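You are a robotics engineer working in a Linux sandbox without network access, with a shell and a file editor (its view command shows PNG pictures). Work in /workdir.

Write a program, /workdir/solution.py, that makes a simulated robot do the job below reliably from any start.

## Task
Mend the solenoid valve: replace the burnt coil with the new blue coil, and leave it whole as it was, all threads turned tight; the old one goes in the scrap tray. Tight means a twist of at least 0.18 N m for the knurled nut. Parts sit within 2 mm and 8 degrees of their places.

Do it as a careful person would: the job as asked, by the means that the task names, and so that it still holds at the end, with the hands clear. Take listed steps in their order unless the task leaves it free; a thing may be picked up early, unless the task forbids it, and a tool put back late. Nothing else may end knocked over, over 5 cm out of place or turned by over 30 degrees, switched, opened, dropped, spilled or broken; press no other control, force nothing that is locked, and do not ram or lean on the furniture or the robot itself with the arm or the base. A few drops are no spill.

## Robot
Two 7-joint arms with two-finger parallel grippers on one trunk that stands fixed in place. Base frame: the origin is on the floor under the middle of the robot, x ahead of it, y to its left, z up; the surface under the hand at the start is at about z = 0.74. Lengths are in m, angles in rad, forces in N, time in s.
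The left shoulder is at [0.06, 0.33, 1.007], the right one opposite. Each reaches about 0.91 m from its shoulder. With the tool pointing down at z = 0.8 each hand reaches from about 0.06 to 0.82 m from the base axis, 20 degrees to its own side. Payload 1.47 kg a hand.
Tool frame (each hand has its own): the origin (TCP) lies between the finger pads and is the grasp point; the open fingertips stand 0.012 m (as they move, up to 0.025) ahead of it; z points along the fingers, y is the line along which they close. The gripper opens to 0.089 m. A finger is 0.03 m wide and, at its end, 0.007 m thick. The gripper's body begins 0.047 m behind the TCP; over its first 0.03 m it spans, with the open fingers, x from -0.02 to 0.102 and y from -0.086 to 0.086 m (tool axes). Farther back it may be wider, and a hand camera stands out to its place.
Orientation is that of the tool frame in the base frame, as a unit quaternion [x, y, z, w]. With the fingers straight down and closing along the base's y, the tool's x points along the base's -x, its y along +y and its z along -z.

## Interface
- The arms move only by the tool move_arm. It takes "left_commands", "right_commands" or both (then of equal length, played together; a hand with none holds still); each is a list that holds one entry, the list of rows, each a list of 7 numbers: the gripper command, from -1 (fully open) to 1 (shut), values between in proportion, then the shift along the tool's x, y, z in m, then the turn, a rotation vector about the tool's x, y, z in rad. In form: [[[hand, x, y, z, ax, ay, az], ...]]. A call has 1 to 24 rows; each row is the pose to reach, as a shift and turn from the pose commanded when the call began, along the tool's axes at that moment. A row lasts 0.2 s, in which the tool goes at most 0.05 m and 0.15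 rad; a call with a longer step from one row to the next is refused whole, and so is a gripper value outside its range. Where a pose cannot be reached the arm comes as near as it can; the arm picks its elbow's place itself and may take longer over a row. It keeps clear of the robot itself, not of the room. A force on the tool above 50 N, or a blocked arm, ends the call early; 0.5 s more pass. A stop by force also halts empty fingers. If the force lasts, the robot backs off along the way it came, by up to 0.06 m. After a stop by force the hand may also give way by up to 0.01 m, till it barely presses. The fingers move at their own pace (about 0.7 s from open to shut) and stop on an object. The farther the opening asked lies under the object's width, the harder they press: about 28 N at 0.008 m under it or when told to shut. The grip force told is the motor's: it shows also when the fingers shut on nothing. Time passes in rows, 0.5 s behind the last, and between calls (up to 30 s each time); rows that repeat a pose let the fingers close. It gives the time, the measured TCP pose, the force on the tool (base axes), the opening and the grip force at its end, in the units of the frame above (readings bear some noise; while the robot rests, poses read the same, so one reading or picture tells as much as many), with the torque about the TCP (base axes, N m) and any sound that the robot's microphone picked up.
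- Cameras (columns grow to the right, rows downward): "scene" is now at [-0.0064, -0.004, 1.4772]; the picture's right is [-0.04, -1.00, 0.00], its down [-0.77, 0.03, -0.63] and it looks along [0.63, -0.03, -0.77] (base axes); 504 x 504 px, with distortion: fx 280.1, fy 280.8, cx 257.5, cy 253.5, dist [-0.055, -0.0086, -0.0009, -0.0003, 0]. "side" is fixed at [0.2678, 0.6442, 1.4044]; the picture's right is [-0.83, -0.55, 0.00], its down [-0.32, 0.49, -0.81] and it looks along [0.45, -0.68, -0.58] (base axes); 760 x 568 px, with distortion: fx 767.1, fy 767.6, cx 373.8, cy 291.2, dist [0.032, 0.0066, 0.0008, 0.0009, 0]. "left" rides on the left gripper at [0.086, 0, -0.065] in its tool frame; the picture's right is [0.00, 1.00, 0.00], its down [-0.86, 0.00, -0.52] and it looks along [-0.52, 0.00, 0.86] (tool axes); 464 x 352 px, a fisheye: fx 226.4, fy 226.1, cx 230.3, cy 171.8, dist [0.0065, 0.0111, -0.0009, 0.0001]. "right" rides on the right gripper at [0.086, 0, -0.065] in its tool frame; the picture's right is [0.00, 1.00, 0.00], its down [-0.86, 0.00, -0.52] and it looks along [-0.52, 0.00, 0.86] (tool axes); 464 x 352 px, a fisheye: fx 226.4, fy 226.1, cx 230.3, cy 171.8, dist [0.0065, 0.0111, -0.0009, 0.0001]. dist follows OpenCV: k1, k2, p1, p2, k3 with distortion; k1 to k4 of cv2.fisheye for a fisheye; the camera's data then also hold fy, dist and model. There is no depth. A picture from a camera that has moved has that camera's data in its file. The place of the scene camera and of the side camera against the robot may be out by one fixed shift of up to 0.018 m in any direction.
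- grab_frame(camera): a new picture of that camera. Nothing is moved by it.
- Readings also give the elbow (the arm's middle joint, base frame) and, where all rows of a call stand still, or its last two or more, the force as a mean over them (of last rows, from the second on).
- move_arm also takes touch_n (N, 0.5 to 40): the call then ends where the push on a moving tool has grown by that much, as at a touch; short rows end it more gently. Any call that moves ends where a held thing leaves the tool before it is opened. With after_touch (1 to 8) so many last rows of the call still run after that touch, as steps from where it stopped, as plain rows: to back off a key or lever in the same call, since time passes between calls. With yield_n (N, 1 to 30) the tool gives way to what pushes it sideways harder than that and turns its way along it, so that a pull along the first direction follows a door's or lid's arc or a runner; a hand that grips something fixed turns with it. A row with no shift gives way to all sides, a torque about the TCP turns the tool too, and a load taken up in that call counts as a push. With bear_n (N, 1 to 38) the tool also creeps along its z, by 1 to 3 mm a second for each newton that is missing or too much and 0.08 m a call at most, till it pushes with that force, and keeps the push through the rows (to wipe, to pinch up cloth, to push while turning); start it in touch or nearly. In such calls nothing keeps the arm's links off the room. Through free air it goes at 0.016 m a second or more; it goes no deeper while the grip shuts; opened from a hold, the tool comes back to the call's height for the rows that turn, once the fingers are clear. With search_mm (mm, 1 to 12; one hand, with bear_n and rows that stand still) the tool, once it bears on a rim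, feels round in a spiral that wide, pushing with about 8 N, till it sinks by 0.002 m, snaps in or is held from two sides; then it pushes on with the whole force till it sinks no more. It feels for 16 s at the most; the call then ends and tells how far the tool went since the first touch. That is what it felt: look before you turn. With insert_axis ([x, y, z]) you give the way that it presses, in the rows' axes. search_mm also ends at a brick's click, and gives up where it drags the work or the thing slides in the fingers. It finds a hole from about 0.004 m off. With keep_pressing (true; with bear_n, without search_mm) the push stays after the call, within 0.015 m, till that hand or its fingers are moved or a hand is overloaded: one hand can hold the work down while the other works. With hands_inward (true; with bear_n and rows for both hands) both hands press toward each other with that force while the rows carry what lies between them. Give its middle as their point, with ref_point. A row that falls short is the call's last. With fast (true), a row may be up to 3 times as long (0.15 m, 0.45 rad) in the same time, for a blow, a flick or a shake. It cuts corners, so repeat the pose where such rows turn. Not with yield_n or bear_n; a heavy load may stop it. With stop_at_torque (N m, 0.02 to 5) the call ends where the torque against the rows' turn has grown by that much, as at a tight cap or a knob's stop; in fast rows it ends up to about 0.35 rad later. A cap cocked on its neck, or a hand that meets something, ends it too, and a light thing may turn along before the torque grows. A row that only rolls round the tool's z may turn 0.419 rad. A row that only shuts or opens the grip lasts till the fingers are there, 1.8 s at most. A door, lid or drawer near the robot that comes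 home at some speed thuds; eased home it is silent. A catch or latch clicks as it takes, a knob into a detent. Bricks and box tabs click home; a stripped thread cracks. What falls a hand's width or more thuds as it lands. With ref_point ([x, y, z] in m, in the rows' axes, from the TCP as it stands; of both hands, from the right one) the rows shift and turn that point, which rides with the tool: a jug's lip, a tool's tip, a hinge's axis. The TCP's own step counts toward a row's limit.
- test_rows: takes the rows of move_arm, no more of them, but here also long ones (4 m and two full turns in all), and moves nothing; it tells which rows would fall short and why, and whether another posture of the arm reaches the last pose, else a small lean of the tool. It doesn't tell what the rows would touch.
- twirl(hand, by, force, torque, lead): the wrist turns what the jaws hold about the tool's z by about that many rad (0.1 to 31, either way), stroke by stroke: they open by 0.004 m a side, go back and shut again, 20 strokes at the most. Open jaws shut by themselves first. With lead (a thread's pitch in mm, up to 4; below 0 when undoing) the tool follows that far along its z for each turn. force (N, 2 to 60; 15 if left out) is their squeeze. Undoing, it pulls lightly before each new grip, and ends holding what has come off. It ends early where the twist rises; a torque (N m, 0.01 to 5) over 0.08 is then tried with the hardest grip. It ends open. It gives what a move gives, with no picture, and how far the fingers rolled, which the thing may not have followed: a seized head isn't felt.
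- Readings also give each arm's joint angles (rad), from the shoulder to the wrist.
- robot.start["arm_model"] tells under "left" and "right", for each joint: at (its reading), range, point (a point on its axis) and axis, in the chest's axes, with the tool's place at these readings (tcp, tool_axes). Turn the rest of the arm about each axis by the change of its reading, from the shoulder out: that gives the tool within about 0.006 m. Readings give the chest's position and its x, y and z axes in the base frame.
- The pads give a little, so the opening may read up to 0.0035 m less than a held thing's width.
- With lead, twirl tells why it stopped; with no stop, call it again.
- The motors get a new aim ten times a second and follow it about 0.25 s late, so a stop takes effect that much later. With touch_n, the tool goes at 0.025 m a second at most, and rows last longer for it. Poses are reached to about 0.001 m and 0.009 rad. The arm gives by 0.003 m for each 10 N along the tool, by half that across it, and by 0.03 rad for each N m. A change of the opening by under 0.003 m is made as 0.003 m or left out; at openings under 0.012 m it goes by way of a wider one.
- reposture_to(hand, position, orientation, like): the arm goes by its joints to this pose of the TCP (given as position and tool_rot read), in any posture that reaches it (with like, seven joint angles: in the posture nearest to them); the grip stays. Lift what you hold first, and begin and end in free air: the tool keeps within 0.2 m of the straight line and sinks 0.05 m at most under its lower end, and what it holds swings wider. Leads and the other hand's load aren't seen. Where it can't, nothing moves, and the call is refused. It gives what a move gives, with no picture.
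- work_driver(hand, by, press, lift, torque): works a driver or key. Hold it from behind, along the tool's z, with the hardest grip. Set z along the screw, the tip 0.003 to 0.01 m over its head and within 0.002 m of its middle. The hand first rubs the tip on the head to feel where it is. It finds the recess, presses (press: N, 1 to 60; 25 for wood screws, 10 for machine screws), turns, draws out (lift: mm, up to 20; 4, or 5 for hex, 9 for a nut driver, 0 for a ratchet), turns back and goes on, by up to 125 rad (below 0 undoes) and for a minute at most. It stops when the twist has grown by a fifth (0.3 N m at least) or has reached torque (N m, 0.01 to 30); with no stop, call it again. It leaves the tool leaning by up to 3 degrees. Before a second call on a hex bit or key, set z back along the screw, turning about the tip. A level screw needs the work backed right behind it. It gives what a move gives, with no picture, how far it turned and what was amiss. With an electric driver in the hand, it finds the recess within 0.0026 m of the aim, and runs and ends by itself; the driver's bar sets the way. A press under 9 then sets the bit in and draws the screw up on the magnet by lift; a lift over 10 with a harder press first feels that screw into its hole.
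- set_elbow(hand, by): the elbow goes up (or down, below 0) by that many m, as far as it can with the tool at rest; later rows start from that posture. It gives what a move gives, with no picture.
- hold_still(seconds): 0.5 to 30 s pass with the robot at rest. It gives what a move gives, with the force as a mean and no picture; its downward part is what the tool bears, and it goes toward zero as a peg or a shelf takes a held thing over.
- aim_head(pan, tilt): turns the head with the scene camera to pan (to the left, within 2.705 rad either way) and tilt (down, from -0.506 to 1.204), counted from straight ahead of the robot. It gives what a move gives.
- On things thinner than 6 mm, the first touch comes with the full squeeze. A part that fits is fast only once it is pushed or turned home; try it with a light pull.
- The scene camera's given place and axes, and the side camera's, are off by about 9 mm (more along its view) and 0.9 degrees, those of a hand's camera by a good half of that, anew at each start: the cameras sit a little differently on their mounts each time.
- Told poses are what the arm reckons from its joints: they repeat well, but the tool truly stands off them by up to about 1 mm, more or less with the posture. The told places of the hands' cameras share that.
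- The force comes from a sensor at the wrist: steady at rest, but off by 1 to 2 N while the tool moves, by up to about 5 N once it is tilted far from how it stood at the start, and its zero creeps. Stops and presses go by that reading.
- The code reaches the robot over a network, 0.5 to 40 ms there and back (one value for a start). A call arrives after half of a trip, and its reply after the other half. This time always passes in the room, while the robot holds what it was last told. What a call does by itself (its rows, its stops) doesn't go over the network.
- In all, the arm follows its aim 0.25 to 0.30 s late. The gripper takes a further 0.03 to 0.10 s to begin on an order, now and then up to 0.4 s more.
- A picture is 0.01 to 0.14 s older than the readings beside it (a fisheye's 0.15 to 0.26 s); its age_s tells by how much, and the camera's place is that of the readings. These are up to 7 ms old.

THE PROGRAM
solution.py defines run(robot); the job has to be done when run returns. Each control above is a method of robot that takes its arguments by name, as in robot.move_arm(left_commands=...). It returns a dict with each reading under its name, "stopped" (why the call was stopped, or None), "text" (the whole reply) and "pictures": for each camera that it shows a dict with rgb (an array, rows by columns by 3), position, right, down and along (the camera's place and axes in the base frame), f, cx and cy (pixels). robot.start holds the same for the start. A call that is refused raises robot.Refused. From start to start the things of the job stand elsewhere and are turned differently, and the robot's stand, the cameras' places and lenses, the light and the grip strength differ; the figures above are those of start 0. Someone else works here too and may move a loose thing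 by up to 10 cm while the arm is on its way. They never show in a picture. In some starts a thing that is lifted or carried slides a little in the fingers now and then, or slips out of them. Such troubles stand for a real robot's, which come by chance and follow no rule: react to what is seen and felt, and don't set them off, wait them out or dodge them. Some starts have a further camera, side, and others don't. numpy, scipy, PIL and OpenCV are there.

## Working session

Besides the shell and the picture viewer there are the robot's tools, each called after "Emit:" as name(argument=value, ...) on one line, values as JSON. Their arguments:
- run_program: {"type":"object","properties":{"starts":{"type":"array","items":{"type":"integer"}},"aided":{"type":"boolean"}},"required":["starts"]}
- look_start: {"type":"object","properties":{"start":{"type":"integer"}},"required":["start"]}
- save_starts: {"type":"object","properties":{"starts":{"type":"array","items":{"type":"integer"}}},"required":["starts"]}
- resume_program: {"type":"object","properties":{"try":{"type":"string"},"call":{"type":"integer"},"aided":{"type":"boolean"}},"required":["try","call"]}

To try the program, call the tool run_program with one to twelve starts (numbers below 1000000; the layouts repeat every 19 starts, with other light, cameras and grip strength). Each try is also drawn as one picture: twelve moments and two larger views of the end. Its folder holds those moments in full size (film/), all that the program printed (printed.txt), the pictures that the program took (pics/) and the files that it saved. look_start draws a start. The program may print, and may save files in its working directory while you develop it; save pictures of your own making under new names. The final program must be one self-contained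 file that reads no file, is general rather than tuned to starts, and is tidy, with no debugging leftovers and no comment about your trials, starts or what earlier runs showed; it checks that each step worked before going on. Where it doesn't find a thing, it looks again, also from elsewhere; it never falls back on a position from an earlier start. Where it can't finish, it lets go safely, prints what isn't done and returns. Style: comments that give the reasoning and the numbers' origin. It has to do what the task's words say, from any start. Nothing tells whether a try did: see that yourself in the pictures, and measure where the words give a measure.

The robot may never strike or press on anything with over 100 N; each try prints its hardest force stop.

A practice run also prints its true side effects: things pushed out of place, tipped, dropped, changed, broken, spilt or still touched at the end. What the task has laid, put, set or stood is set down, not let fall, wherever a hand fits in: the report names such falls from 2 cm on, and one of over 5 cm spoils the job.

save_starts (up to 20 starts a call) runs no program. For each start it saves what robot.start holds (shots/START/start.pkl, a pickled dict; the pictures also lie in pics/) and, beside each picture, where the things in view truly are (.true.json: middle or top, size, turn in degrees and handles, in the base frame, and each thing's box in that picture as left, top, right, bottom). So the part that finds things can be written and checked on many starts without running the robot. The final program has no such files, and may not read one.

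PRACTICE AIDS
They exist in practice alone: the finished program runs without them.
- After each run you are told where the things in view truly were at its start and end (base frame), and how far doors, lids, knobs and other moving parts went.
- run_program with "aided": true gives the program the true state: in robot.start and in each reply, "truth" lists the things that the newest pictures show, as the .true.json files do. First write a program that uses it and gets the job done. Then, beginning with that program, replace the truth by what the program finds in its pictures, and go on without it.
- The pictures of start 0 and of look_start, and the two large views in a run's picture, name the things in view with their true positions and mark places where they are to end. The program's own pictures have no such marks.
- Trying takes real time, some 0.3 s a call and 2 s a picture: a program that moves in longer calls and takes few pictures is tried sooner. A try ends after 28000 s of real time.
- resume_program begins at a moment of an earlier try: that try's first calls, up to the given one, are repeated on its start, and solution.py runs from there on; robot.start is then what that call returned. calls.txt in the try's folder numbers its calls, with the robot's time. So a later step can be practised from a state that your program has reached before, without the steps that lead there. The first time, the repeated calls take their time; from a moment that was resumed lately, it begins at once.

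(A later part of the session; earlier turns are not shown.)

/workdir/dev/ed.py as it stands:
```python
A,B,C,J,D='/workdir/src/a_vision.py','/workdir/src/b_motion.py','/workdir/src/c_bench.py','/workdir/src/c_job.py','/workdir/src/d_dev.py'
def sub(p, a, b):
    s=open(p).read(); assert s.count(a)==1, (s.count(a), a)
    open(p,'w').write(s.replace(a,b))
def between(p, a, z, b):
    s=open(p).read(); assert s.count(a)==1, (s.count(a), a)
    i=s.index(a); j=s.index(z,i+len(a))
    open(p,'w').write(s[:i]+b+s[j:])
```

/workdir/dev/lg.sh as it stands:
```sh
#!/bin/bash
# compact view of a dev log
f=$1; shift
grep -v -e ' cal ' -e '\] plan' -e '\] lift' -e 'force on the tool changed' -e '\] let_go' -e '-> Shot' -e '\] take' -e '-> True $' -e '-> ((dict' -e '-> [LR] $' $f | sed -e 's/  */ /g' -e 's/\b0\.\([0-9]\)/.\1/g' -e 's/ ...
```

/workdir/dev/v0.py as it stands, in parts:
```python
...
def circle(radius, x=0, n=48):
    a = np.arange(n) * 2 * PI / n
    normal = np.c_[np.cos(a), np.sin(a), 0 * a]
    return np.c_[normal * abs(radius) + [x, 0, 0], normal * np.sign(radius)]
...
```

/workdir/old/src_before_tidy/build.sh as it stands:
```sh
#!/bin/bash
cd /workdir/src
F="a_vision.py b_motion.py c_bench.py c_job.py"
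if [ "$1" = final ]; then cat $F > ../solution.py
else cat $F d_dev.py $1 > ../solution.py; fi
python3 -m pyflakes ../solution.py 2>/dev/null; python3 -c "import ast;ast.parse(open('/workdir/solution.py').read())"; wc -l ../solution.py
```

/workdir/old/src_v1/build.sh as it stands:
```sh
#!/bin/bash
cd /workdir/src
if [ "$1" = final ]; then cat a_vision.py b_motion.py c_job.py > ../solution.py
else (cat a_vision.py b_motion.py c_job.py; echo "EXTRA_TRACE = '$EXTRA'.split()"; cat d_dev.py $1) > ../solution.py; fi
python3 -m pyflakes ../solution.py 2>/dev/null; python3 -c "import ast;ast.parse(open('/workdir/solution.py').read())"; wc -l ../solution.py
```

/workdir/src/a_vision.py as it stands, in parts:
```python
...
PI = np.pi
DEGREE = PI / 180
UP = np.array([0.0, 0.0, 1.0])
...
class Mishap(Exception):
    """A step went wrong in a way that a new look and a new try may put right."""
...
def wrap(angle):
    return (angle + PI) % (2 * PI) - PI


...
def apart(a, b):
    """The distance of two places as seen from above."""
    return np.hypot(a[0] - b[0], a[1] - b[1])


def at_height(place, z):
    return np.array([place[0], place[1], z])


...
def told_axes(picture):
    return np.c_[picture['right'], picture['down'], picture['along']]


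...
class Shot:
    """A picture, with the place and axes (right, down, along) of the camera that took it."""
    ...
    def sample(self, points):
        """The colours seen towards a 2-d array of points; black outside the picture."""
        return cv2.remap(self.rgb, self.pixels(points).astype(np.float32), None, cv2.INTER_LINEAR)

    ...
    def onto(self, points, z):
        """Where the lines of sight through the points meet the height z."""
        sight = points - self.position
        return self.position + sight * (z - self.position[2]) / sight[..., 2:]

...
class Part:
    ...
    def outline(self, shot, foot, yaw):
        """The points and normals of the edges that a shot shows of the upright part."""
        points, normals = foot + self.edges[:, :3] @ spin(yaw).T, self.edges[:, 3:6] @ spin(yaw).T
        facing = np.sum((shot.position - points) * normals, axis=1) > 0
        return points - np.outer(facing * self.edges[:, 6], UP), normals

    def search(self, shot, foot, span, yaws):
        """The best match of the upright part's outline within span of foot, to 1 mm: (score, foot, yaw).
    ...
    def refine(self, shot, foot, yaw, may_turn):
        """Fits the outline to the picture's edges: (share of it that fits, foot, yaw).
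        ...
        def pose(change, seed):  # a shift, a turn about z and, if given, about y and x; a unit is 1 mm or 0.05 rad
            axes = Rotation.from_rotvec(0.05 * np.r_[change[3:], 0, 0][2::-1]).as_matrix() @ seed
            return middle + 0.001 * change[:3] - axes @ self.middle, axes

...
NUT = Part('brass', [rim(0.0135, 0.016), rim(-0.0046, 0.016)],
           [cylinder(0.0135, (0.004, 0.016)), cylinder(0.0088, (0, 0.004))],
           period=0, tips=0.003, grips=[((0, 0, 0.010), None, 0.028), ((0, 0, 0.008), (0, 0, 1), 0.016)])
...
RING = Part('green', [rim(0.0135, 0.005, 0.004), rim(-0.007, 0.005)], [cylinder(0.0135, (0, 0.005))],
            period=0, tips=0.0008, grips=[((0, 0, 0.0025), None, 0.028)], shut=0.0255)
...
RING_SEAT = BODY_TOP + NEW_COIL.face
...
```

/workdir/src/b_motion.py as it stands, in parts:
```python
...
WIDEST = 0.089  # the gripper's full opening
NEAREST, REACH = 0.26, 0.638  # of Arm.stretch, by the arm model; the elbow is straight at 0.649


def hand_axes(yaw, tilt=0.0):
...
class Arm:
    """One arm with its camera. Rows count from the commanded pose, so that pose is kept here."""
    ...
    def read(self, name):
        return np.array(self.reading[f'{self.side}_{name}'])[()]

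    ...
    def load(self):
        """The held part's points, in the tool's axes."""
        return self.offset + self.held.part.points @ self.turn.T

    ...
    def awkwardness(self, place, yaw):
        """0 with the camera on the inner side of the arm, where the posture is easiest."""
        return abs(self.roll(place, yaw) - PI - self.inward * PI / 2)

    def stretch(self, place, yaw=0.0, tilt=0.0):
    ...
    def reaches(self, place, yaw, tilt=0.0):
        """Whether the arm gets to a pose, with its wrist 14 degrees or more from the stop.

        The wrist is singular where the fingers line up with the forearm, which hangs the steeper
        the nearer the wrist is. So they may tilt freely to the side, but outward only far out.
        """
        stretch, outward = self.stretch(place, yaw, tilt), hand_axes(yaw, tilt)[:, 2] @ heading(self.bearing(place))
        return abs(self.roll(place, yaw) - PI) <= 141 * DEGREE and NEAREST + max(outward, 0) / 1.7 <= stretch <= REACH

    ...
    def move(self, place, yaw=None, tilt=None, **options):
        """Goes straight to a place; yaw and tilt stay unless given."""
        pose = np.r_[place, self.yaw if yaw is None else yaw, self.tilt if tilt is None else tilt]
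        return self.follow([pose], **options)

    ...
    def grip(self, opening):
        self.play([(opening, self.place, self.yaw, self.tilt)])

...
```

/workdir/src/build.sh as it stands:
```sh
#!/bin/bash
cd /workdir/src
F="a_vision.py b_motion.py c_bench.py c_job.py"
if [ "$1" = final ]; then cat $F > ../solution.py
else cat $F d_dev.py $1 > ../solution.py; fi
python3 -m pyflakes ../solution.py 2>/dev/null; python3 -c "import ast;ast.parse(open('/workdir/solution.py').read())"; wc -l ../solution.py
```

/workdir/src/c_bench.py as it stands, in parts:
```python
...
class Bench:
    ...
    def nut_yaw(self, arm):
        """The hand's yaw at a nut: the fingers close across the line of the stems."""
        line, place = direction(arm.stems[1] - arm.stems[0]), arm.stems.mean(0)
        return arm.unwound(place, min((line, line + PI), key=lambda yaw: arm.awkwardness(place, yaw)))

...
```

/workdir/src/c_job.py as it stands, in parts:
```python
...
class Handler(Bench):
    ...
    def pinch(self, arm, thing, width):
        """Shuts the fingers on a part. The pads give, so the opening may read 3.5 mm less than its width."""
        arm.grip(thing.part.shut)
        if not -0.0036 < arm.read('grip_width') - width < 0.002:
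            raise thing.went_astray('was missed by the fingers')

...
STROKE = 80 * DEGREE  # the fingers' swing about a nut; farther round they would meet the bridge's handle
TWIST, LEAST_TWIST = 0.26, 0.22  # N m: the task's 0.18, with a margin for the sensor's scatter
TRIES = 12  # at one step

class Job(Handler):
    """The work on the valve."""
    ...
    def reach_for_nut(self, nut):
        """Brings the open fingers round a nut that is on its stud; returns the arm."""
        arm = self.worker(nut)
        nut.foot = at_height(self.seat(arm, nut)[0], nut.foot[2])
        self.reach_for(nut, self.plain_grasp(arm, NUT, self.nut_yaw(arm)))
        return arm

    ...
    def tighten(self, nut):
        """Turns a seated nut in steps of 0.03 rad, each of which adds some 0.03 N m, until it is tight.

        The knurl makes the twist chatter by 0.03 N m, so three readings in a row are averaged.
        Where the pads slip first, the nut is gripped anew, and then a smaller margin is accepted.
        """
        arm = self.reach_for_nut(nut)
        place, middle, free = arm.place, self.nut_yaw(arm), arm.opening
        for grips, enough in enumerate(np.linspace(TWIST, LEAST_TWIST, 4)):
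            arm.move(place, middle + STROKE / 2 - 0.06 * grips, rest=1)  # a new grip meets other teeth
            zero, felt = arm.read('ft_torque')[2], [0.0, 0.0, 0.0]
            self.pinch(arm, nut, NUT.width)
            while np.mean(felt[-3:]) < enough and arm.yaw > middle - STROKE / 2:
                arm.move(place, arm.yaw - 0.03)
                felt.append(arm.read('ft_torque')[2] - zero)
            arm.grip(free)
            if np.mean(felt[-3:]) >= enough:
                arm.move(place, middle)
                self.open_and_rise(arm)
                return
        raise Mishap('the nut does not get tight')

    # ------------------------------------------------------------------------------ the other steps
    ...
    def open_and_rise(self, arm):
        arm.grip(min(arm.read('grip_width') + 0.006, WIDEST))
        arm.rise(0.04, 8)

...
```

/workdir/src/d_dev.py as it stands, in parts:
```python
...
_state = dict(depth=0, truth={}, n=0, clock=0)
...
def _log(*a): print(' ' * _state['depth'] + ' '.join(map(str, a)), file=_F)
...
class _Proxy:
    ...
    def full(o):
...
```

View /tmp/s1.png

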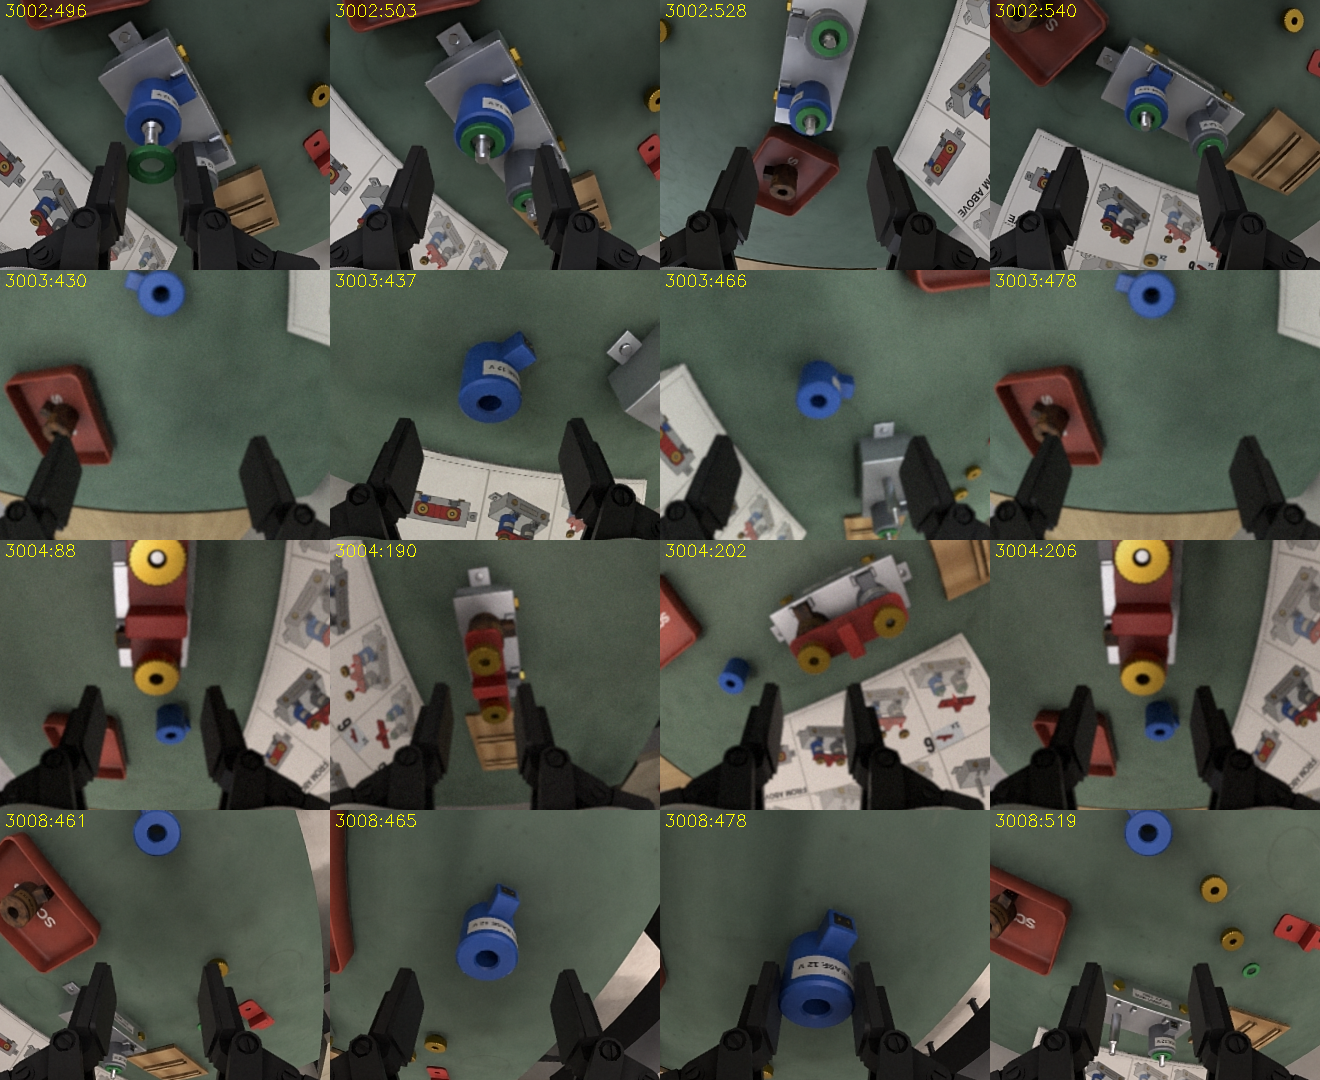

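```bash
cd /workdir; W=190 dev/lg.sh runs/042_start3003/dev.txt | grep -v "^m " | awk '/STEP 8/{f=1} /STEP 9/{f=0} f' | head -12; echo; grep -h -B1 "SEAT seal" runs/03[6-9]_start*/dev.txt runs/04[02]_start*/dev.txt | grep -v '^--' | sed -e 's/  */ /g' | paste - - | sed -E 's/.*-> ([0-9.]+) ([0-9.]+) (.*)\t.*-> (True|False).*(ERR \[[^]]*\]).*/\1 \2 \3 \4 \5/' | sort -k2 | awk 'NR<=8 || /False/'; python3 - <<'EOF'
import glob,numpy as np
for f in sorted(glob.glob('/workdir/runs/04[02]_start*/torque.txt')):
    a=np.loadtxt(f,ndmin=2)
    if not len(a): continue
    cut=np.flatnonzero((a[1:,4]<1)&(a[:-1,4]>10))
    print(f[14:27],[(np.round(a[k-2:k+1,2],2).tolist()) for k in cut])
EOF
```

```text
STEP 8 at call 385
[385 t532] install new coil
[385 t532] fetch new coil (L) [.6272 .1283 .7805] 3.1540
[385 t532] locate new coil R
[390 t541] shift new coil
[390 t541] reach_for new coil (R 5.7596 -.1745 [.0036 0. .0357] .0390 .0550)
[399 t555] rise -.0403 3 -> False [.691 .0012 .776 ] F [.4 .4 .2] q2 .236
ATTACH new coil [ 3.7 .3 34.8] yaw 160 w .038 f 27.8
HELD new coil [ 3.7 .3 34.8] TRUE [ 3.6 .3 35.6] dyaw -1 tilt 0
ATTACH new coil [ 1.6 -.1 35.2] yaw 160 w .038 f 27.6
[407 t564] rise .0150 12 -> False [.6902 .0008 .7904] F [-.2 .3 -2.2] q2 .243
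[408 t565] put_aside R [.45 0. 0. ] -.1745

0.64 0.38 [ 0.3 -0.1] 0 True ERR [ 0.4 -0.8 0.7]
0.74 0.38 [-0.2 0.3] 0 True ERR [-0.6 -0.3 0.5]
0.75 0.38 [0.4 0.3] 0 True ERR [-1.1 0.1 0.6]
0.72 0.39 [-0.3 1. ] 0 True ERR [ 0.2 -1.7 1. ]
0.74 0.39 [0.8 1.5] 0 True ERR [ 0.2 -0.8 0.7]
0.73 0.40 [0.1 0.4] 0 True ERR [-0.9 -0.1 0.1]
0.74 0.40 [0.6 0.8] 0 True ERR [-0.4 -0.3 0. ]
0.65 0.41 [0.8 1.3] 0 False ERR [ 0.4 -0.4 1.6]
0.71 0.46 [1.1 1.2] 0 False ERR [-0.1 0.2 0.8]
040_start2023 [[0.25, 0.22, 0.27], [0.24, 0.23, 0.3]]
040_start2024 [[0.21, 0.26, 0.34], [0.2, 0.28, 0.3]]
040_start2025 [[0.26, 0.25, 0.32], [0.21, 0.24, 0.27]]
042_start3002 [[0.25, 0.26, 0.27], [0.26, 0.28, 0.27]]
042_start3003 [[0.2, 0.31, 0.33], [0.24, 0.21, 0.29]]
042_start3004 [[0.2, 0.24, 0.28], [0.22, 0.28, 0.28]]
042_start3008 [[0.18, 0.27, 0.26], [0.2, 0.22, 0.27]]<stdin>:3: UserWarning: loadtxt: input contained no data: "/workdir/runs/040_start2022/torque.txt"
```

```bash
cd /workdir; cat > /tmp/rc.py <<'EOF'
import sys,json,glob,pickle,cv2,numpy as np
sys.path.insert(0,'/workdir/old'); from final_041 import *
st=pickle.load(open(sorted(glob.glob('/workdir/runs/042_start3002/state_*.pkl'))[-1],'rb'))['state']
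a=[x[2] for x in st['arms'] if x[2]['side']=='left'][0]; table=st['table']
out=[]
for n in (503,540):
    f=f'/workdir/runs/041_start3002/pics/{n}_left'; p=json.load(open(f+'.json')); p['rgb']=cv2.imread(f+'.png')[...,::-1]
    ax=told_axes(p); place=np.array(p['position'])-ax@a['told_mount'][:3]
    sh=Shot(p,a['gain'],place+ax@a['mount'][:3],ax@Rotation.from_rotvec(a['mount'][3:]).as_matrix())
    seat=at_height(a['stems'][0],table+RING_SEAT)
    sc,foot,yaw=RING.search(sh,seat,.008,[0.]); share,foot2,_=RING.refine(sh,foot,0.,False)
    print(n,sc,(foot-seat)*1000,share,(foot2-seat)*1000)
    i,j=np.mgrid[-150:150,-150:150]*0.00017; z=seat+RING.face*UP
    im=np.clip(sh.sample(z+np.dstack([j,-i,0*i]))*1.5,0,255).astype(np.uint8).copy()
    for ft,c in ((seat,(255,255,255)),(foot2,(255,0,255))):
        for q in (sh.onto(RING.outline(sh,ft,0.)[0],z[2])-z)/0.00017: cv2.circle(im,(int(150+q[0]),int(150-q[1])),1,c,-1)
    out.append(im)
cv2.imwrite('/tmp/s1.png',np.hstack(out)[...,::-1])
EOF
python3 /tmp/rc.py
```

```text
503 0.7419233 [1. 0. 0.] 0.3753579955793794 [1.40813571 0.26751494 0.        ]
540 0.729736 [2. 0. 0.] 0.4378036885891105 [1.9100669  0.36769289 0.        ]
```

View /tmp/s1.png

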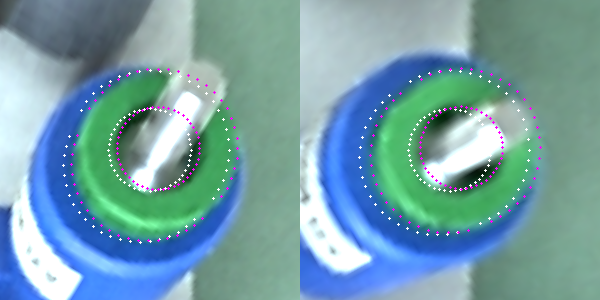

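```bash
cd /workdir; cat > /tmp/ro.py <<'EOF'
import glob,pickle,collections,numpy as np
C=collections.defaultdict(collections.Counter); M=[]
for f in sorted(glob.glob('/workdir/runs/03[2-9]_start*/shots.pkl')+glob.glob('/workdir/runs/04*_start*/shots.pkl')):
    E=pickle.load(open(f,'rb'))
    if not E or not E[0]['truth']: continue
    stems=[np.array(x['centre'][:2]) for x in E[0]['truth'] if 'knurled' in x['name']] or None
    for e in E:
        if stems is None and e['truth']: stems=[np.array(x['centre'][:2]) for x in e['truth'] if 'knurled' in x['name'] and x['centre'][2]>.83] or None
        if 'check_seat' in e['by'] and e['colour']=='green' and stems and e['result']:
            r=[np.array(x['centre']) for x in e['truth'] if 'ring' in x['name']]
            r=min(r,key=lambda c:np.linalg.norm(c[:2]-e['args'][0][:2])); s=min(stems,key=lambda s:np.linalg.norm(s-r[:2]))
            d=np.rint((r[:2]-s)*1000).astype(int); C['ring'][tuple(np.abs(d).tolist())]+=1; M.append((np.linalg.norm(e['result'][0][:2]-e['args'][0][:2])*1000,d,(e['result'][0][:2]-e['args'][0][:2])*1000,f[14:27]))
print(dict(C['ring']))
for m in sorted(M,key=lambda m:-m[0])[:8]: print('%.1f'%m[0],m[1],np.round(m[2],1),m[3])
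print(np.percentile([m[0] for m in M],[25,50,75,90]))
import cv2
T=[cv2.resize(cv2.imread(f'/workdir/runs/041_start{s}/pics/{n}.png')[y:y+110,x:x+110],None,fx=4,fy=4,interpolation=cv2.INTER_CUBIC) for s,n,x,y in ((3002,'496_left',170,130),(3008,'500_left',180,60),(3008,'519_left',150,235))]
cv2.imwrite('/tmp/s1.png',np.hstack(T))
EOF
python3 /tmp/ro.py
```

```text
Traceback (most recent call last):
  File "/tmp/ro.py", line 11, in <module>
    r=min(r,key=lambda c:np.linalg.norm(c[:2]-e['args'][0][:2])); s=min(stems,key=lambda s:np.linalg.norm(s-r[:2]))
ValueError: min() iterable argument is empty
```

View /tmp/s1.png

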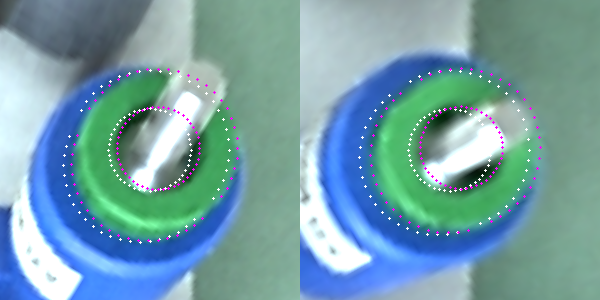

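```bash
cd /workdir; sed -i "s/^            r=min(r,key/            if not r: continue\n            r=min(r,key/" /tmp/ro.py; python3 /tmp/ro.py
```

```text
{(0, 0): 24, (0, 1): 9, (1, 0): 2}
1.7 [0 1] [0.8 1.5] 040_start2024
1.6 [0 0] [1.1 1.2] 036_start18/s
1.5 [0 1] [0.4 1.5] 040_start2025
1.5 [0 0] [0.8 1.3] 036_start17/s
1.2 [0 0] [1.1 0.4] 036_start18/s
1.1 [0 0] [0.4 1. ] 036_start10/s
1.0 [0 0] [0.7 0.8] 036_start13/s
1.0 [0 1] [-0.3  1. ] 042_start3003
[0.46445702 0.71066486 0.97011758 1.37193752]
```

View /tmp/s1.png

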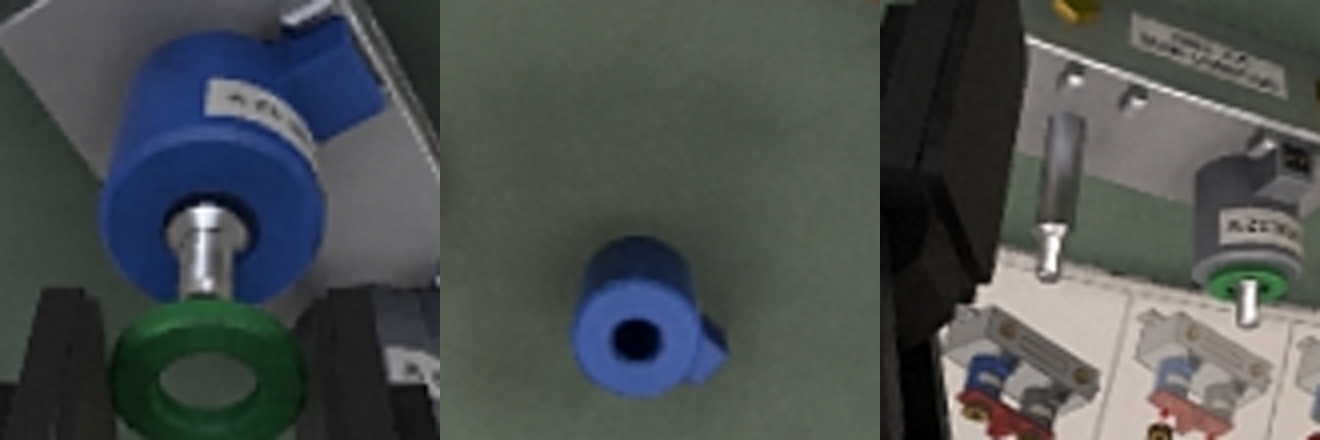

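```bash
cd /workdir; cat > /tmp/e.py <<'EOF'
from ed import *
sub(B, '''        """0 with the camera on the inner side of the arm, where the posture is easiest."""
        return abs(self.roll(place, yaw) - PI - self.inward * PI / 2)
''', '''        """0 with the camera on the inner side of the arm, where the posture is easiest. It climbs fast
        in the last 15 degrees that reaches allows, which a closer look at a part may still need."""
        roll = self.roll(place, yaw) - PI
        return abs(roll - self.inward * PI / 2) + 10 * max(abs(roll) - WRIST_RANGE + 15 * DEGREE, 0)
''')
sub(B, '''        """Whether the arm gets to a pose, with its wrist 14 degrees or more from the stop.
''', '''        """Whether the arm gets to a pose.
''')
sub(B, '''<= 141 * DEGREE and''', '''<= WRIST_RANGE and''')
sub(B, '''the elbow is straight at 0.649
''', '''the elbow is straight at 0.649
WRIST_RANGE = 141 * DEGREE  # to each side of a roll of PI; that keeps 14 degrees from the stop, see Arm.roll
''')
sub(B, '''in the last 15 degrees that reaches allows, which''', '''in the last 15 degrees of the wrist's range, which''')
EOF
PYTHONPATH=dev python3 /tmp/e.py; cat > dev/undo.py <<'EOF'

# dev only: measures the twist that undoes each nut, as found and as left
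_steps = Job.steps
def _undo(self):
    def probe(k, label):
        def go():
            nut = self.nuts[k]
            arm = self.reach_for_nut(nut)
            place, free = arm.place, arm.opening
            arm.move(place, arm.yaw - 0.3, rest=2)
            zero, felt = arm.read('ft_torque')[2], []
            self.pinch(arm, nut, NUT.width)
            for _ in range(22):
                arm.move(place, arm.yaw + 0.025, rest=1); felt.append(zero - arm.read('ft_torque')[2])
            arm.grip(free); self.open_and_rise(arm)
            print(label, k, 'peak %.2f:' % max(felt), ' '.join('%.0f' % (100 * f) for f in felt[:16]))
        return ('probe', go)
    s = _steps(self)
    return s[:3] + [probe(0, 'found')] + s[3:] + [probe(0, 'left'), probe(1, 'left')]
Job.steps = _undo
EOF
src/build.sh /workdir/dev/undo.py
```

```text
1800 ../solution.py
```

Emit:
run_program(starts=[2026,2027,2028], aided=true)

```text
start 2026: the program ran to its end; ended at 1268 s after 926 calls; force stops 0; side effects: none; picture: runs/043_start2026/film.png
truly, at the start (base frame, m): grey coil middle [0.57, 0.201, 0.801], turned -90.0 degrees; blue coil middle [0.668, 0.145, 0.761], turned -76.0 degrees; clamp bridge middle [0.577, 0.165, 0.838], turned -90.0 degrees; knurled nut middle [0.577, 0.201, 0.84], turned -90.0 degrees; knurled nut middle [0.577, 0.129, 0.84], turned -90.0 degrees; burnt coil middle [0.57, 0.129, 0.801], turned -90.0 degrees; scrap tray inside top [0.46, -0.022, 0.744], turned -56.0 degrees; scrap tray middle [0.46, -0.022, 0.755], turned -56.0 degrees
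truly, at the end (base frame, m): grey coil middle [0.57, 0.201, 0.801], turned -90.0 degrees; blue coil middle [0.57, 0.129, 0.801], turned -89.0 degrees; clamp bridge middle [0.577, 0.166, 0.838], turned -89.0 degrees; knurled nut middle [0.577, 0.201, 0.84], turned -9.0 degrees; knurled nut middle [0.577, 0.129, 0.84], turned 28.0 degrees; burnt coil middle [0.461, -0.018, 0.765], turned -120.0 degrees; scrap tray inside top [0.46, -0.022, 0.744], turned -56.0 degrees; ribbed parts board middle [0.577, 0.395, 0.75], turned -90.0 degrees
found 0 peak 0.05: 5 1 -3 4 2 2 2 3 3 3 2 2 3 1 0 1
left 0 peak 0.21: 21 14 12 6 6 6 4 4 4 2 1 1 2 1 1 2
left 1 peak 0.19: 18 17 11 19 14 13 10 8 10 7 7 3 4 6 3 4
The valve is mended.

start 2027: the program ran to its end; ended at 1274 s after 923 calls; force stops 0; side effects: none; picture: runs/043_start2027/film.png
truly, at the start (base frame, m): grey coil middle [0.62, 0.251, 0.801], turned -90.0 degrees; blue coil middle [0.689, 0.129, 0.761], turned 160.0 degrees; clamp bridge middle [0.627, 0.215, 0.838], turned -90.0 degrees; knurled nut middle [0.627, 0.251, 0.84], turned -90.0 degrees; knurled nut middle [0.627, 0.179, 0.84], turned -90.0 degrees; burnt coil middle [0.62, 0.179, 0.801], turned -90.0 degrees; scrap tray inside top [0.584, -0.07, 0.744], turned -52.0 degrees; scrap tray middle [0.584, -0.07, 0.755], turned -52.0 degrees
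truly, at the end (base frame, m): grey coil middle [0.62, 0.251, 0.801], turned -90.0 degrees; blue coil middle [0.621, 0.179, 0.801], turned -90.0 degrees; clamp bridge middle [0.627, 0.215, 0.838], turned -90.0 degrees; knurled nut middle [0.627, 0.251, 0.84], turned -29.0 degrees; knurled nut middle [0.627, 0.179, 0.84], turned -1.0 degrees; burnt coil middle [0.586, -0.074, 0.765], turned -120.0 degrees; scrap tray inside top [0.584, -0.07, 0.744], turned -52.0 degrees; ribbed parts board middle [0.627, 0.445, 0.75], turned -90.0 degrees; scrap tray middle [0.584, -0.07, 0.755], turned -52.0 degrees
found 0 peak 0.05: -1 5 -4 3 1 4 2 2 3 0 1 3 1 0 2 2
left 0 peak 0.18: 18 14 12 9 9 4 10 16 16 13 13 15 4 4 3 2
left 1 peak 0.21: 21 15 14 15 11 10 4 4 18 15 20 12 14 16 7 11
The valve is mended.

start 2028: the program ran to its end; ended at 1316 s after 949 calls; force stops 0; side effects: none; picture: runs/043_start2028/film.png
truly, at the start (base frame, m): grey coil middle [0.57, 0.151, 0.801], turned -90.0 degrees; blue coil middle [0.698, -0.036, 0.761], turned 155.0 degrees; clamp bridge middle [0.577, 0.115, 0.838], turned -90.0 degrees; knurled nut middle [0.577, 0.151, 0.84], turned -90.0 degrees; knurled nut middle [0.577, 0.079, 0.84], turned -90.0 degrees; burnt coil middle [0.57, 0.079, 0.801], turned -90.0 degrees; scrap tray inside top [0.618, -0.178, 0.744], turned -88.0 degrees; ribbed parts board middle [0.577, 0.345, 0.75], turned -90.0 degrees; scrap tray middle [0.618, -0.178, 0.755], turned -88.0 degrees
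truly, at the end (base frame, m): grey coil middle [0.57, 0.151, 0.801], turned -90.0 degrees; blue coil middle [0.57, 0.079, 0.801], turned -90.0 degrees; clamp bridge middle [0.577, 0.115, 0.838], turned -90.0 degrees; knurled nut middle [0.577, 0.151, 0.84], turned -1.0 degrees; knurled nut middle [0.577, 0.079, 0.84], turned 29.0 degrees; burnt coil middle [0.608, -0.179, 0.765], turned -119.0 degrees; scrap tray inside top [0.618, -0.178, 0.744], turned -88.0 degrees; ribbed parts board middle [0.577, 0.345, 0.75], turned -90.0 degrees; scrap tray middle [0.618, -0.178, 0.755], turned -88.0 degrees
found 0 peak 0.07: 7 3 1 3 2 2 4 3 4 1 1 1 2 0 1 0
left 0 peak 0.26: 20 20 21 15 19 15 14 7 -1 13 22 18 26 13 7 1
left 1 peak 0.13: 9 9 8 13 6 5 9 9 5 4 3 4 -3 5 3 4
The valve is mended.
```

```bash
cd /workdir; python3 - <<'EOF'
import glob,numpy as np
for f in sorted(glob.glob('/workdir/runs/04[23]_start*/torque.txt')):
    a=np.loadtxt(f,ndmin=2); on=a[:,4]>10
    starts=np.flatnonzero(on[1:]&~on[:-1])+1; ends=np.flatnonzero(~on[1:]&on[:-1])+1
    T=[l.split()[-1] for l in open(f.replace('torque','dev')) if 'TIGHT' in l]
    print(f[14:27],'turned',T)
    for s,e in zip(starts,ends): print('  zero %.2f w %.4f f %.0f:'%(a[s-1,2],a[e-1,3],a[e-1,4]),' '.join('%.0f'%(100*x) for x in a[s:e,2]),'| after %.2f'%a[e,2])
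EOF
```

```text
042_start3002 turned ['7', '11']
  zero 0.00 w 0.0283 f 28: 3 17 15 25 25 26 27 | after 0.01
  zero 0.00 w 0.0276 f 28: 8 17 18 21 23 18 26 28 27 | after 0.00
042_start3003 turned ['1', '14']
  zero -0.03 w 0.0276 f 28: 6 13 5 2 14 20 31 33 | after -0.02
  zero -0.03 w 0.0280 f 27: 8 13 15 16 12 21 24 21 29 | after -0.01
042_start3004 turned ['11', '10']
  zero -0.02 w 0.0275 f 28: -4 4 0 4 11 14 12 9 5 9 13 20 24 28 | after -0.02
  zero 0.00 w 0.0275 f 28: 8 8 11 11 6 13 17 17 18 23 22 28 28 | after -0.02
042_start3008 turned ['7', '5']
  zero -0.04 w 0.0275 f 28: -13 14 4 20 13 11 12 10 2 2 13 18 27 26 | after -0.04
  zero -0.04 w 0.0275 f 28: -4 14 11 7 -4 8 17 20 22 27 | after -0.04
043_start2026 turned ['9', '14']
  zero 0.01 w 0.0285 f 28: -1 11 3 14 24 26 30 27 | after 0.00
  zero 0.01 w 0.0285 f 27: 0 8 16 12 22 26 20 30 30 30 | after 0.00
043_start2027 turned ['7', '12']
  zero 0.01 w 0.0277 f 28: -3 8 3 13 17 20 22 25 28 33 | after 0.00
  zero 0.00 w 0.0277 f 28: 3 12 15 18 23 22 23 25 32 | after 0.00
043_start2028 turned ['1', '8']
  zero 0.00 w 0.0276 f 28: 2 12 12 7 6 17 28 29 40 | after 0.00
  zero 0.00 w 0.0284 f 28: 0 4 12 23 26 29 | after -0.01
```

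```bash
cd /workdir; cat > dev/curve.py <<'EOF'

# dev only: twist against the nut's true angle
_steps = Job.steps
def _curve(self):
    out = open('curve.txt', 'w', buffering=1)
    def probe(k):
        def go():
            nut = self.nuts[k]
            arm = self.reach_for_nut(nut)
            place, free, middle = arm.place, arm.opening, self.nut_yaw(arm)
            self.robot.grab_frame(camera=arm.side)
            def note(phase):
                c = [x for x in arm.reading.get('truth') or [] if 'knurled' in x['name']]
                x = min(c, key=lambda x: apart(x['centre'], place)) if c else dict(yaw=np.nan)
                if phase == 0 and not _state.get('shown'): print(x); _state['shown'] = 1
                print(k, phase, arm.yaw - middle, x['yaw'], arm.read('ft_torque')[2], arm.read('grip_width'), arm.read('finger_force'), *arm.read('ft_force'), file=out)
            for phase, (way, n) in enumerate([(1, 14), (-1, 45), (-1, 30), (1, 45)]):
                arm.move(place, middle - way * 0.6, rest=2); note(phase)
                self.pinch(arm, nut, NUT.width); note(phase)
                for _ in range(n):
                    arm.move(place, arm.yaw + 0.03 * way); note(phase)
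                arm.grip(free); note(phase)
            arm.move(place, middle); self.open_and_rise(arm)
        return ('probe', go)
    return _steps(self)[:3] + [probe(0), probe(1)]
Job.steps = _curve
EOF
src/build.sh /workdir/dev/curve.py
```

```text
1806 ../solution.py
```

Emit:
run_program(starts=[2028,2029], aided=true)

```text
start 2028: the program ran to its end; ended at 391 s after 403 calls; force stops 0; side effects: none; picture: runs/044_start2028/film.png
truly, at the start (base frame, m): grey coil middle [0.57, 0.151, 0.801], turned -90.0 degrees; blue coil middle [0.698, -0.036, 0.761], turned 155.0 degrees; clamp bridge middle [0.577, 0.115, 0.838], turned -90.0 degrees; knurled nut middle [0.577, 0.151, 0.84], turned -90.0 degrees; knurled nut middle [0.577, 0.079, 0.84], turned -90.0 degrees; burnt coil middle [0.57, 0.079, 0.801], turned -90.0 degrees; scrap tray inside top [0.618, -0.178, 0.744], turned -88.0 degrees; ribbed parts board middle [0.577, 0.345, 0.75], turned -90.0 degrees; scrap tray middle [0.618, -0.178, 0.755], turned -88.0 degrees
truly, at the end (base frame, m): grey coil middle [0.57, 0.151, 0.801], turned -90.0 degrees; blue coil middle [0.698, -0.036, 0.761], turned 155.0 degrees; clamp bridge middle [0.577, 0.115, 0.838], turned -90.0 degrees; knurled nut middle [0.577, 0.151, 0.84], turned -35.0 degrees; knurled nut middle [0.577, 0.079, 0.84], turned -35.0 degrees; burnt coil middle [0.57, 0.079, 0.801], turned -90.0 degrees; scrap tray inside top [0.618, -0.178, 0.744], turned -88.0 degrees; ribbed parts board middle [0.577, 0.345, 0.75], turned -90.0 degrees; scrap tray middle [0.618, -0.178, 0.755], turned -88.0 degrees
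{'name': 'knurled nut', 'centre': [0.577, 0.079, 0.84], 'size': [0.028, 0.028, 0.016], 'yaw': -90.0, 'tilt': 0, 'foot_top_z': [0.832, 0.848]}
The valve is mended.

start 2029: the program ran to its end; ended at 401 s after 405 calls; force stops 0; side effects: none; picture: runs/044_start2029/film.png
truly, at the start (base frame, m): grey coil middle [0.57, 0.201, 0.801], turned -90.0 degrees; blue coil middle [0.614, 0.003, 0.761], turned -108.0 degrees; clamp bridge middle [0.577, 0.165, 0.838], turned -90.0 degrees; knurled nut middle [0.577, 0.201, 0.84], turned -90.0 degrees; knurled nut middle [0.577, 0.129, 0.84], turned -90.0 degrees; burnt coil middle [0.57, 0.129, 0.801], turned -90.0 degrees; scrap tray inside top [0.433, 0.013, 0.744], turned 71.0 degrees; scrap tray middle [0.433, 0.013, 0.755], turned 71.0 degrees; ribbed parts board middle [0.577, 0.395, 0.75], turned -90.0 degrees
truly, at the end (base frame, m): grey coil middle [0.57, 0.201, 0.801], turned -90.0 degrees; blue coil middle [0.614, 0.003, 0.761], turned -108.0 degrees; clamp bridge middle [0.577, 0.165, 0.838], turned -90.0 degrees; knurled nut middle [0.577, 0.201, 0.84], turned -65.0 degrees; knurled nut middle [0.577, 0.129, 0.84], turned -35.0 degrees; burnt coil middle [0.57, 0.129, 0.801], turned -90.0 degrees; scrap tray inside top [0.433, 0.013, 0.744], turned 71.0 degrees; ribbed parts board middle [0.577, 0.395, 0.75], turned -90.0 degrees
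{'name': 'knurled nut', 'centre': [0.577, 0.129, 0.84], 'size': [0.028, 0.028, 0.016], 'yaw': -90.0, 'tilt': 0, 'foot_top_z': [0.832, 0.848]}
The valve is mended.
```

```bash
cd /workdir; cat > dev/curveplot.py <<'EOF'
import sys,numpy as np,cv2
rows=[]
for d in sys.argv[1:]:
    a=np.loadtxt(f'/workdir/runs/{d}/curve.txt'); row=[]
    for k in (0,1):
        im=np.full((330,620,3),255,np.uint8); b=a[a[:,0]==k]
        X=lambda y:int(20+(-20-y)*4.5); Y=lambda t:int(200-t*300)
        for t in np.arange(-.4,.61,.1): cv2.line(im,(0,Y(t)),(620,Y(t)),(220,220,220)); cv2.putText(im,'%.1f'%t,(0,Y(t)),0,.35,(0,0,0))
        cv2.line(im,(0,Y(.18)),(620,Y(.18)),(0,200,255))
        for y in range(-150,-19,10): cv2.line(im,(X(y),0),(X(y),330),(230,230,230)); cv2.putText(im,str(y),(X(y)-12,325),0,.33,(0,0,0))
        for ph,c in enumerate([(0,160,0),(0,0,220),(200,0,200),(220,90,0),(0,0,0),(120,120,120)]):
            p=b[b[:,1]==ph]
            if len(p): cv2.polylines(im,[np.int32([(X(r[3]),Y(r[4]-p[0,4])) for r in p])],False,c,1); [cv2.circle(im,(X(r[3]),Y(r[4]-p[0,4])),2,c,-1) for r in p]
        cv2.putText(im,f'{d} nut {k}',(40,14),0,.5,(0,0,0)); row.append(im)
    rows.append(np.hstack(row))
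cv2.imwrite('/tmp/s1.png',np.vstack(rows))
EOF
python3 dev/curveplot.py 044_start2028 044_start2029; python3 - <<'EOF'
import numpy as np
a=np.loadtxt('/workdir/runs/044_start2028/curve.txt')
for ph in (1,2,3):
    p=a[(a[:,0]==0)&(a[:,1]==ph)]; print(ph,' '.join('%d:%.0f'%(r[3],100*(r[4]-p[0,4])) for r in p))
EOF
```

```text
1 -40:0 -40:1 -41:2 -43:2 -45:3 -47:3 -48:2 -50:3 -52:2 -53:3 -55:3 -57:3 -58:3 -60:2 -62:2 -64:3 -65:2 -67:2 -69:2 -70:3 -72:2 -74:3 -76:3 -77:4 -79:4 -81:5 -82:5 -84:4 -86:6 -87:3 -89:11 -91:12 -92:16 -94:13 -96:21 -98:18 -99:27 -101:31 -102:33 -104:36 -105:38 -107:41 -108:34 -109:44 -109:31 -109:33 -109:30 -109:0
2 -109:0 -109:8 -109:9 -109:7 -109:10 -109:9 -109:31 -109:32 -110:42 -110:38 -110:36 -110:29 -110:33 -110:30 -110:26 -110:26 -110:23 -110:18 -110:18 -110:16 -110:13 -110:10 -110:10 -110:19 -111:26 -111:35 -111:43 -111:41 -111:35 -111:22 -111:31 -111:29 -111:0
3 -111:0 -111:-5 -111:-42 -110:-35 -108:-37 -107:-26 -105:-21 -103:-27 -101:-25 -99:-23 -98:-19 -96:-15 -94:-14 -92:-11 -91:-8 -89:-9 -87:-7 -86:-3 -84:-5 -82:-3 -80:-3 -79:-3 -77:-3 -75:-3 -73:-3 -72:-2 -70:-2 -68:-2 -66:-2 -65:-2 -63:-1 -61:-2 -59:-2 -58:-2 -56:-2 -54:-2 -52:-2 -51:-2 -49:-2 -47:-2 -45:-3 -44:-2 -42:-2 -40:-3 -38:-2 -37:-1 -35:-2 -35:1
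```

View /tmp/s1.png

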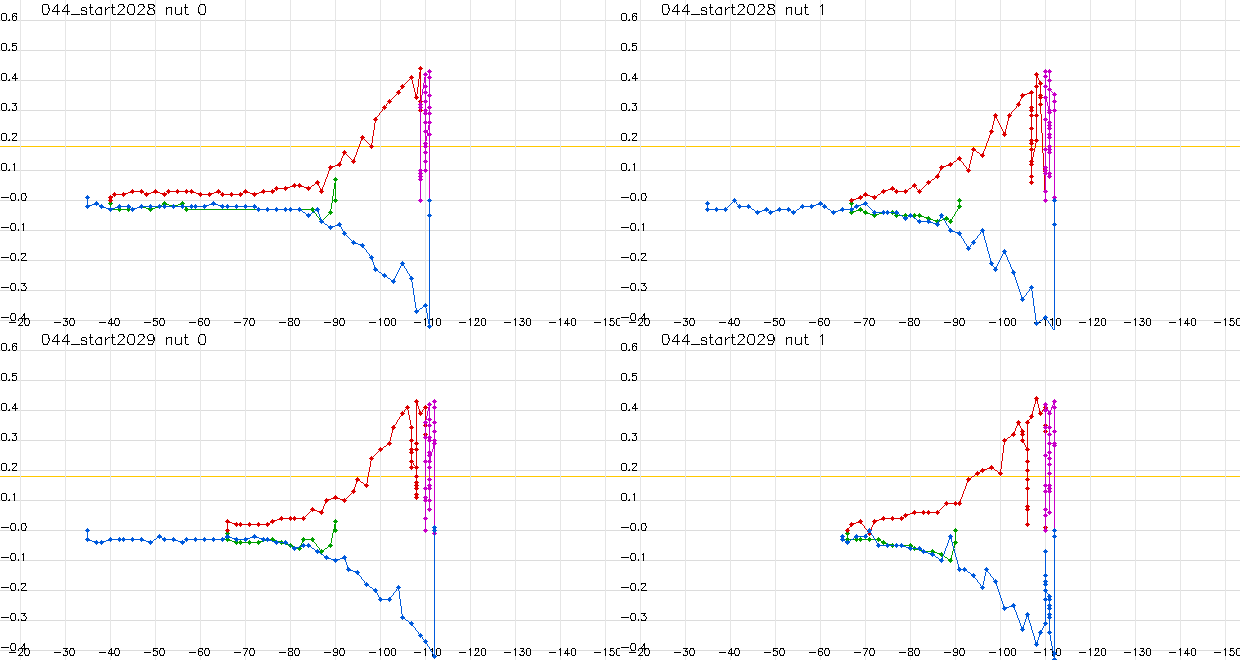

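```bash
cd /workdir; cat > /tmp/e.py <<'EOF'
from ed import *
sub(J, '''TWIST, LEAST_TWIST = 0.26, 0.22  # N m: the task's 0.18, with a margin for the sensor's scatter
''', '''# In N m. The twist grows by 0.018 a degree, so TWIST lies 9 degrees past the task's 0.18; the pads
# slip at about 0.4, which the thread bears. LEAST_TWIST is the task's figure plus the readings' chatter.
TWIST, LEAST_TWIST = 0.35, 0.24
''')
between(J, '''        """Turns a seated nut in steps of 0.03 rad''', '''        raise Mishap('the nut does not get tight')''', '''        """Turns a seated nut in steps of 0.03 rad, each of which adds some 0.03 N m, until it is tight.

        The knurl makes the twist chatter by 0.06 N m, so three readings in a row are averaged.
        Where the pads slip all through the stroke, the most that they have given counts.
        """
        arm = self.reach_for_nut(nut)
        place, middle, free = arm.place, self.nut_yaw(arm), arm.opening
        for grips in range(3):
            arm.move(place, middle + STROKE / 2 - 0.06 * grips, rest=1)  # a new grip meets other teeth
            zero, felt, most = arm.read('ft_torque')[2], [0.0, 0.0], 0.0
            self.pinch(arm, nut, NUT.width)
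            while most < TWIST and arm.yaw > middle - STROKE / 2:
                arm.move(place, arm.yaw - 0.03)
                felt.append(arm.read('ft_torque')[2] - zero)
                most = max(most, np.mean(felt[-3:]))
            arm.grip(free)
            if most >= LEAST_TWIST:
                arm.move(place, middle)
                self.open_and_rise(arm)
                return
''')
EOF
PYTHONPATH=dev python3 /tmp/e.py; cat > dev/undo.py <<'EOF'

# dev only: after the job, undoes each nut and notes twist against its true angle, counted from where it was left
_steps = Job.steps
def _undo(self):
    def probe(k):
        def go():
            nut = self.nuts[k]
            arm = self.reach_for_nut(nut)
            place, free = arm.place, arm.opening
            self.robot.grab_frame(camera=arm.side)
            angle = lambda: min((x for x in arm.reading['truth'] if 'knurled' in x['name']), key=lambda x: apart(x['centre'], place))['yaw']
            arm.move(place, arm.yaw - 0.4, rest=2)
            zero, left, data = arm.read('ft_torque')[2], angle(), []
            self.pinch(arm, nut, NUT.width)
            for _ in range(30):
                arm.move(place, arm.yaw + 0.03); data.append((round(wrap((angle() - left) * DEGREE) / DEGREE), zero - arm.read('ft_torque')[2]))
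            arm.grip(free); self.open_and_rise(arm)
            _log('UNDO', k, ' '.join('%d:%.0f' % (a, 100 * t) for a, t in data))
        return ('probe', go)
    return _steps(self) + [probe(0), probe(1)]
Job.steps = _undo
EOF
src/build.sh /workdir/dev/undo.py; cat runs/03[2-8]_start*/torque.txt | awk '$5>10{print int($5+.5)}' | sort -n | uniq -c | tr '\n' ';'
```

```text
1804 ../solution.py
     45 27;    544 28;     22 29;
```

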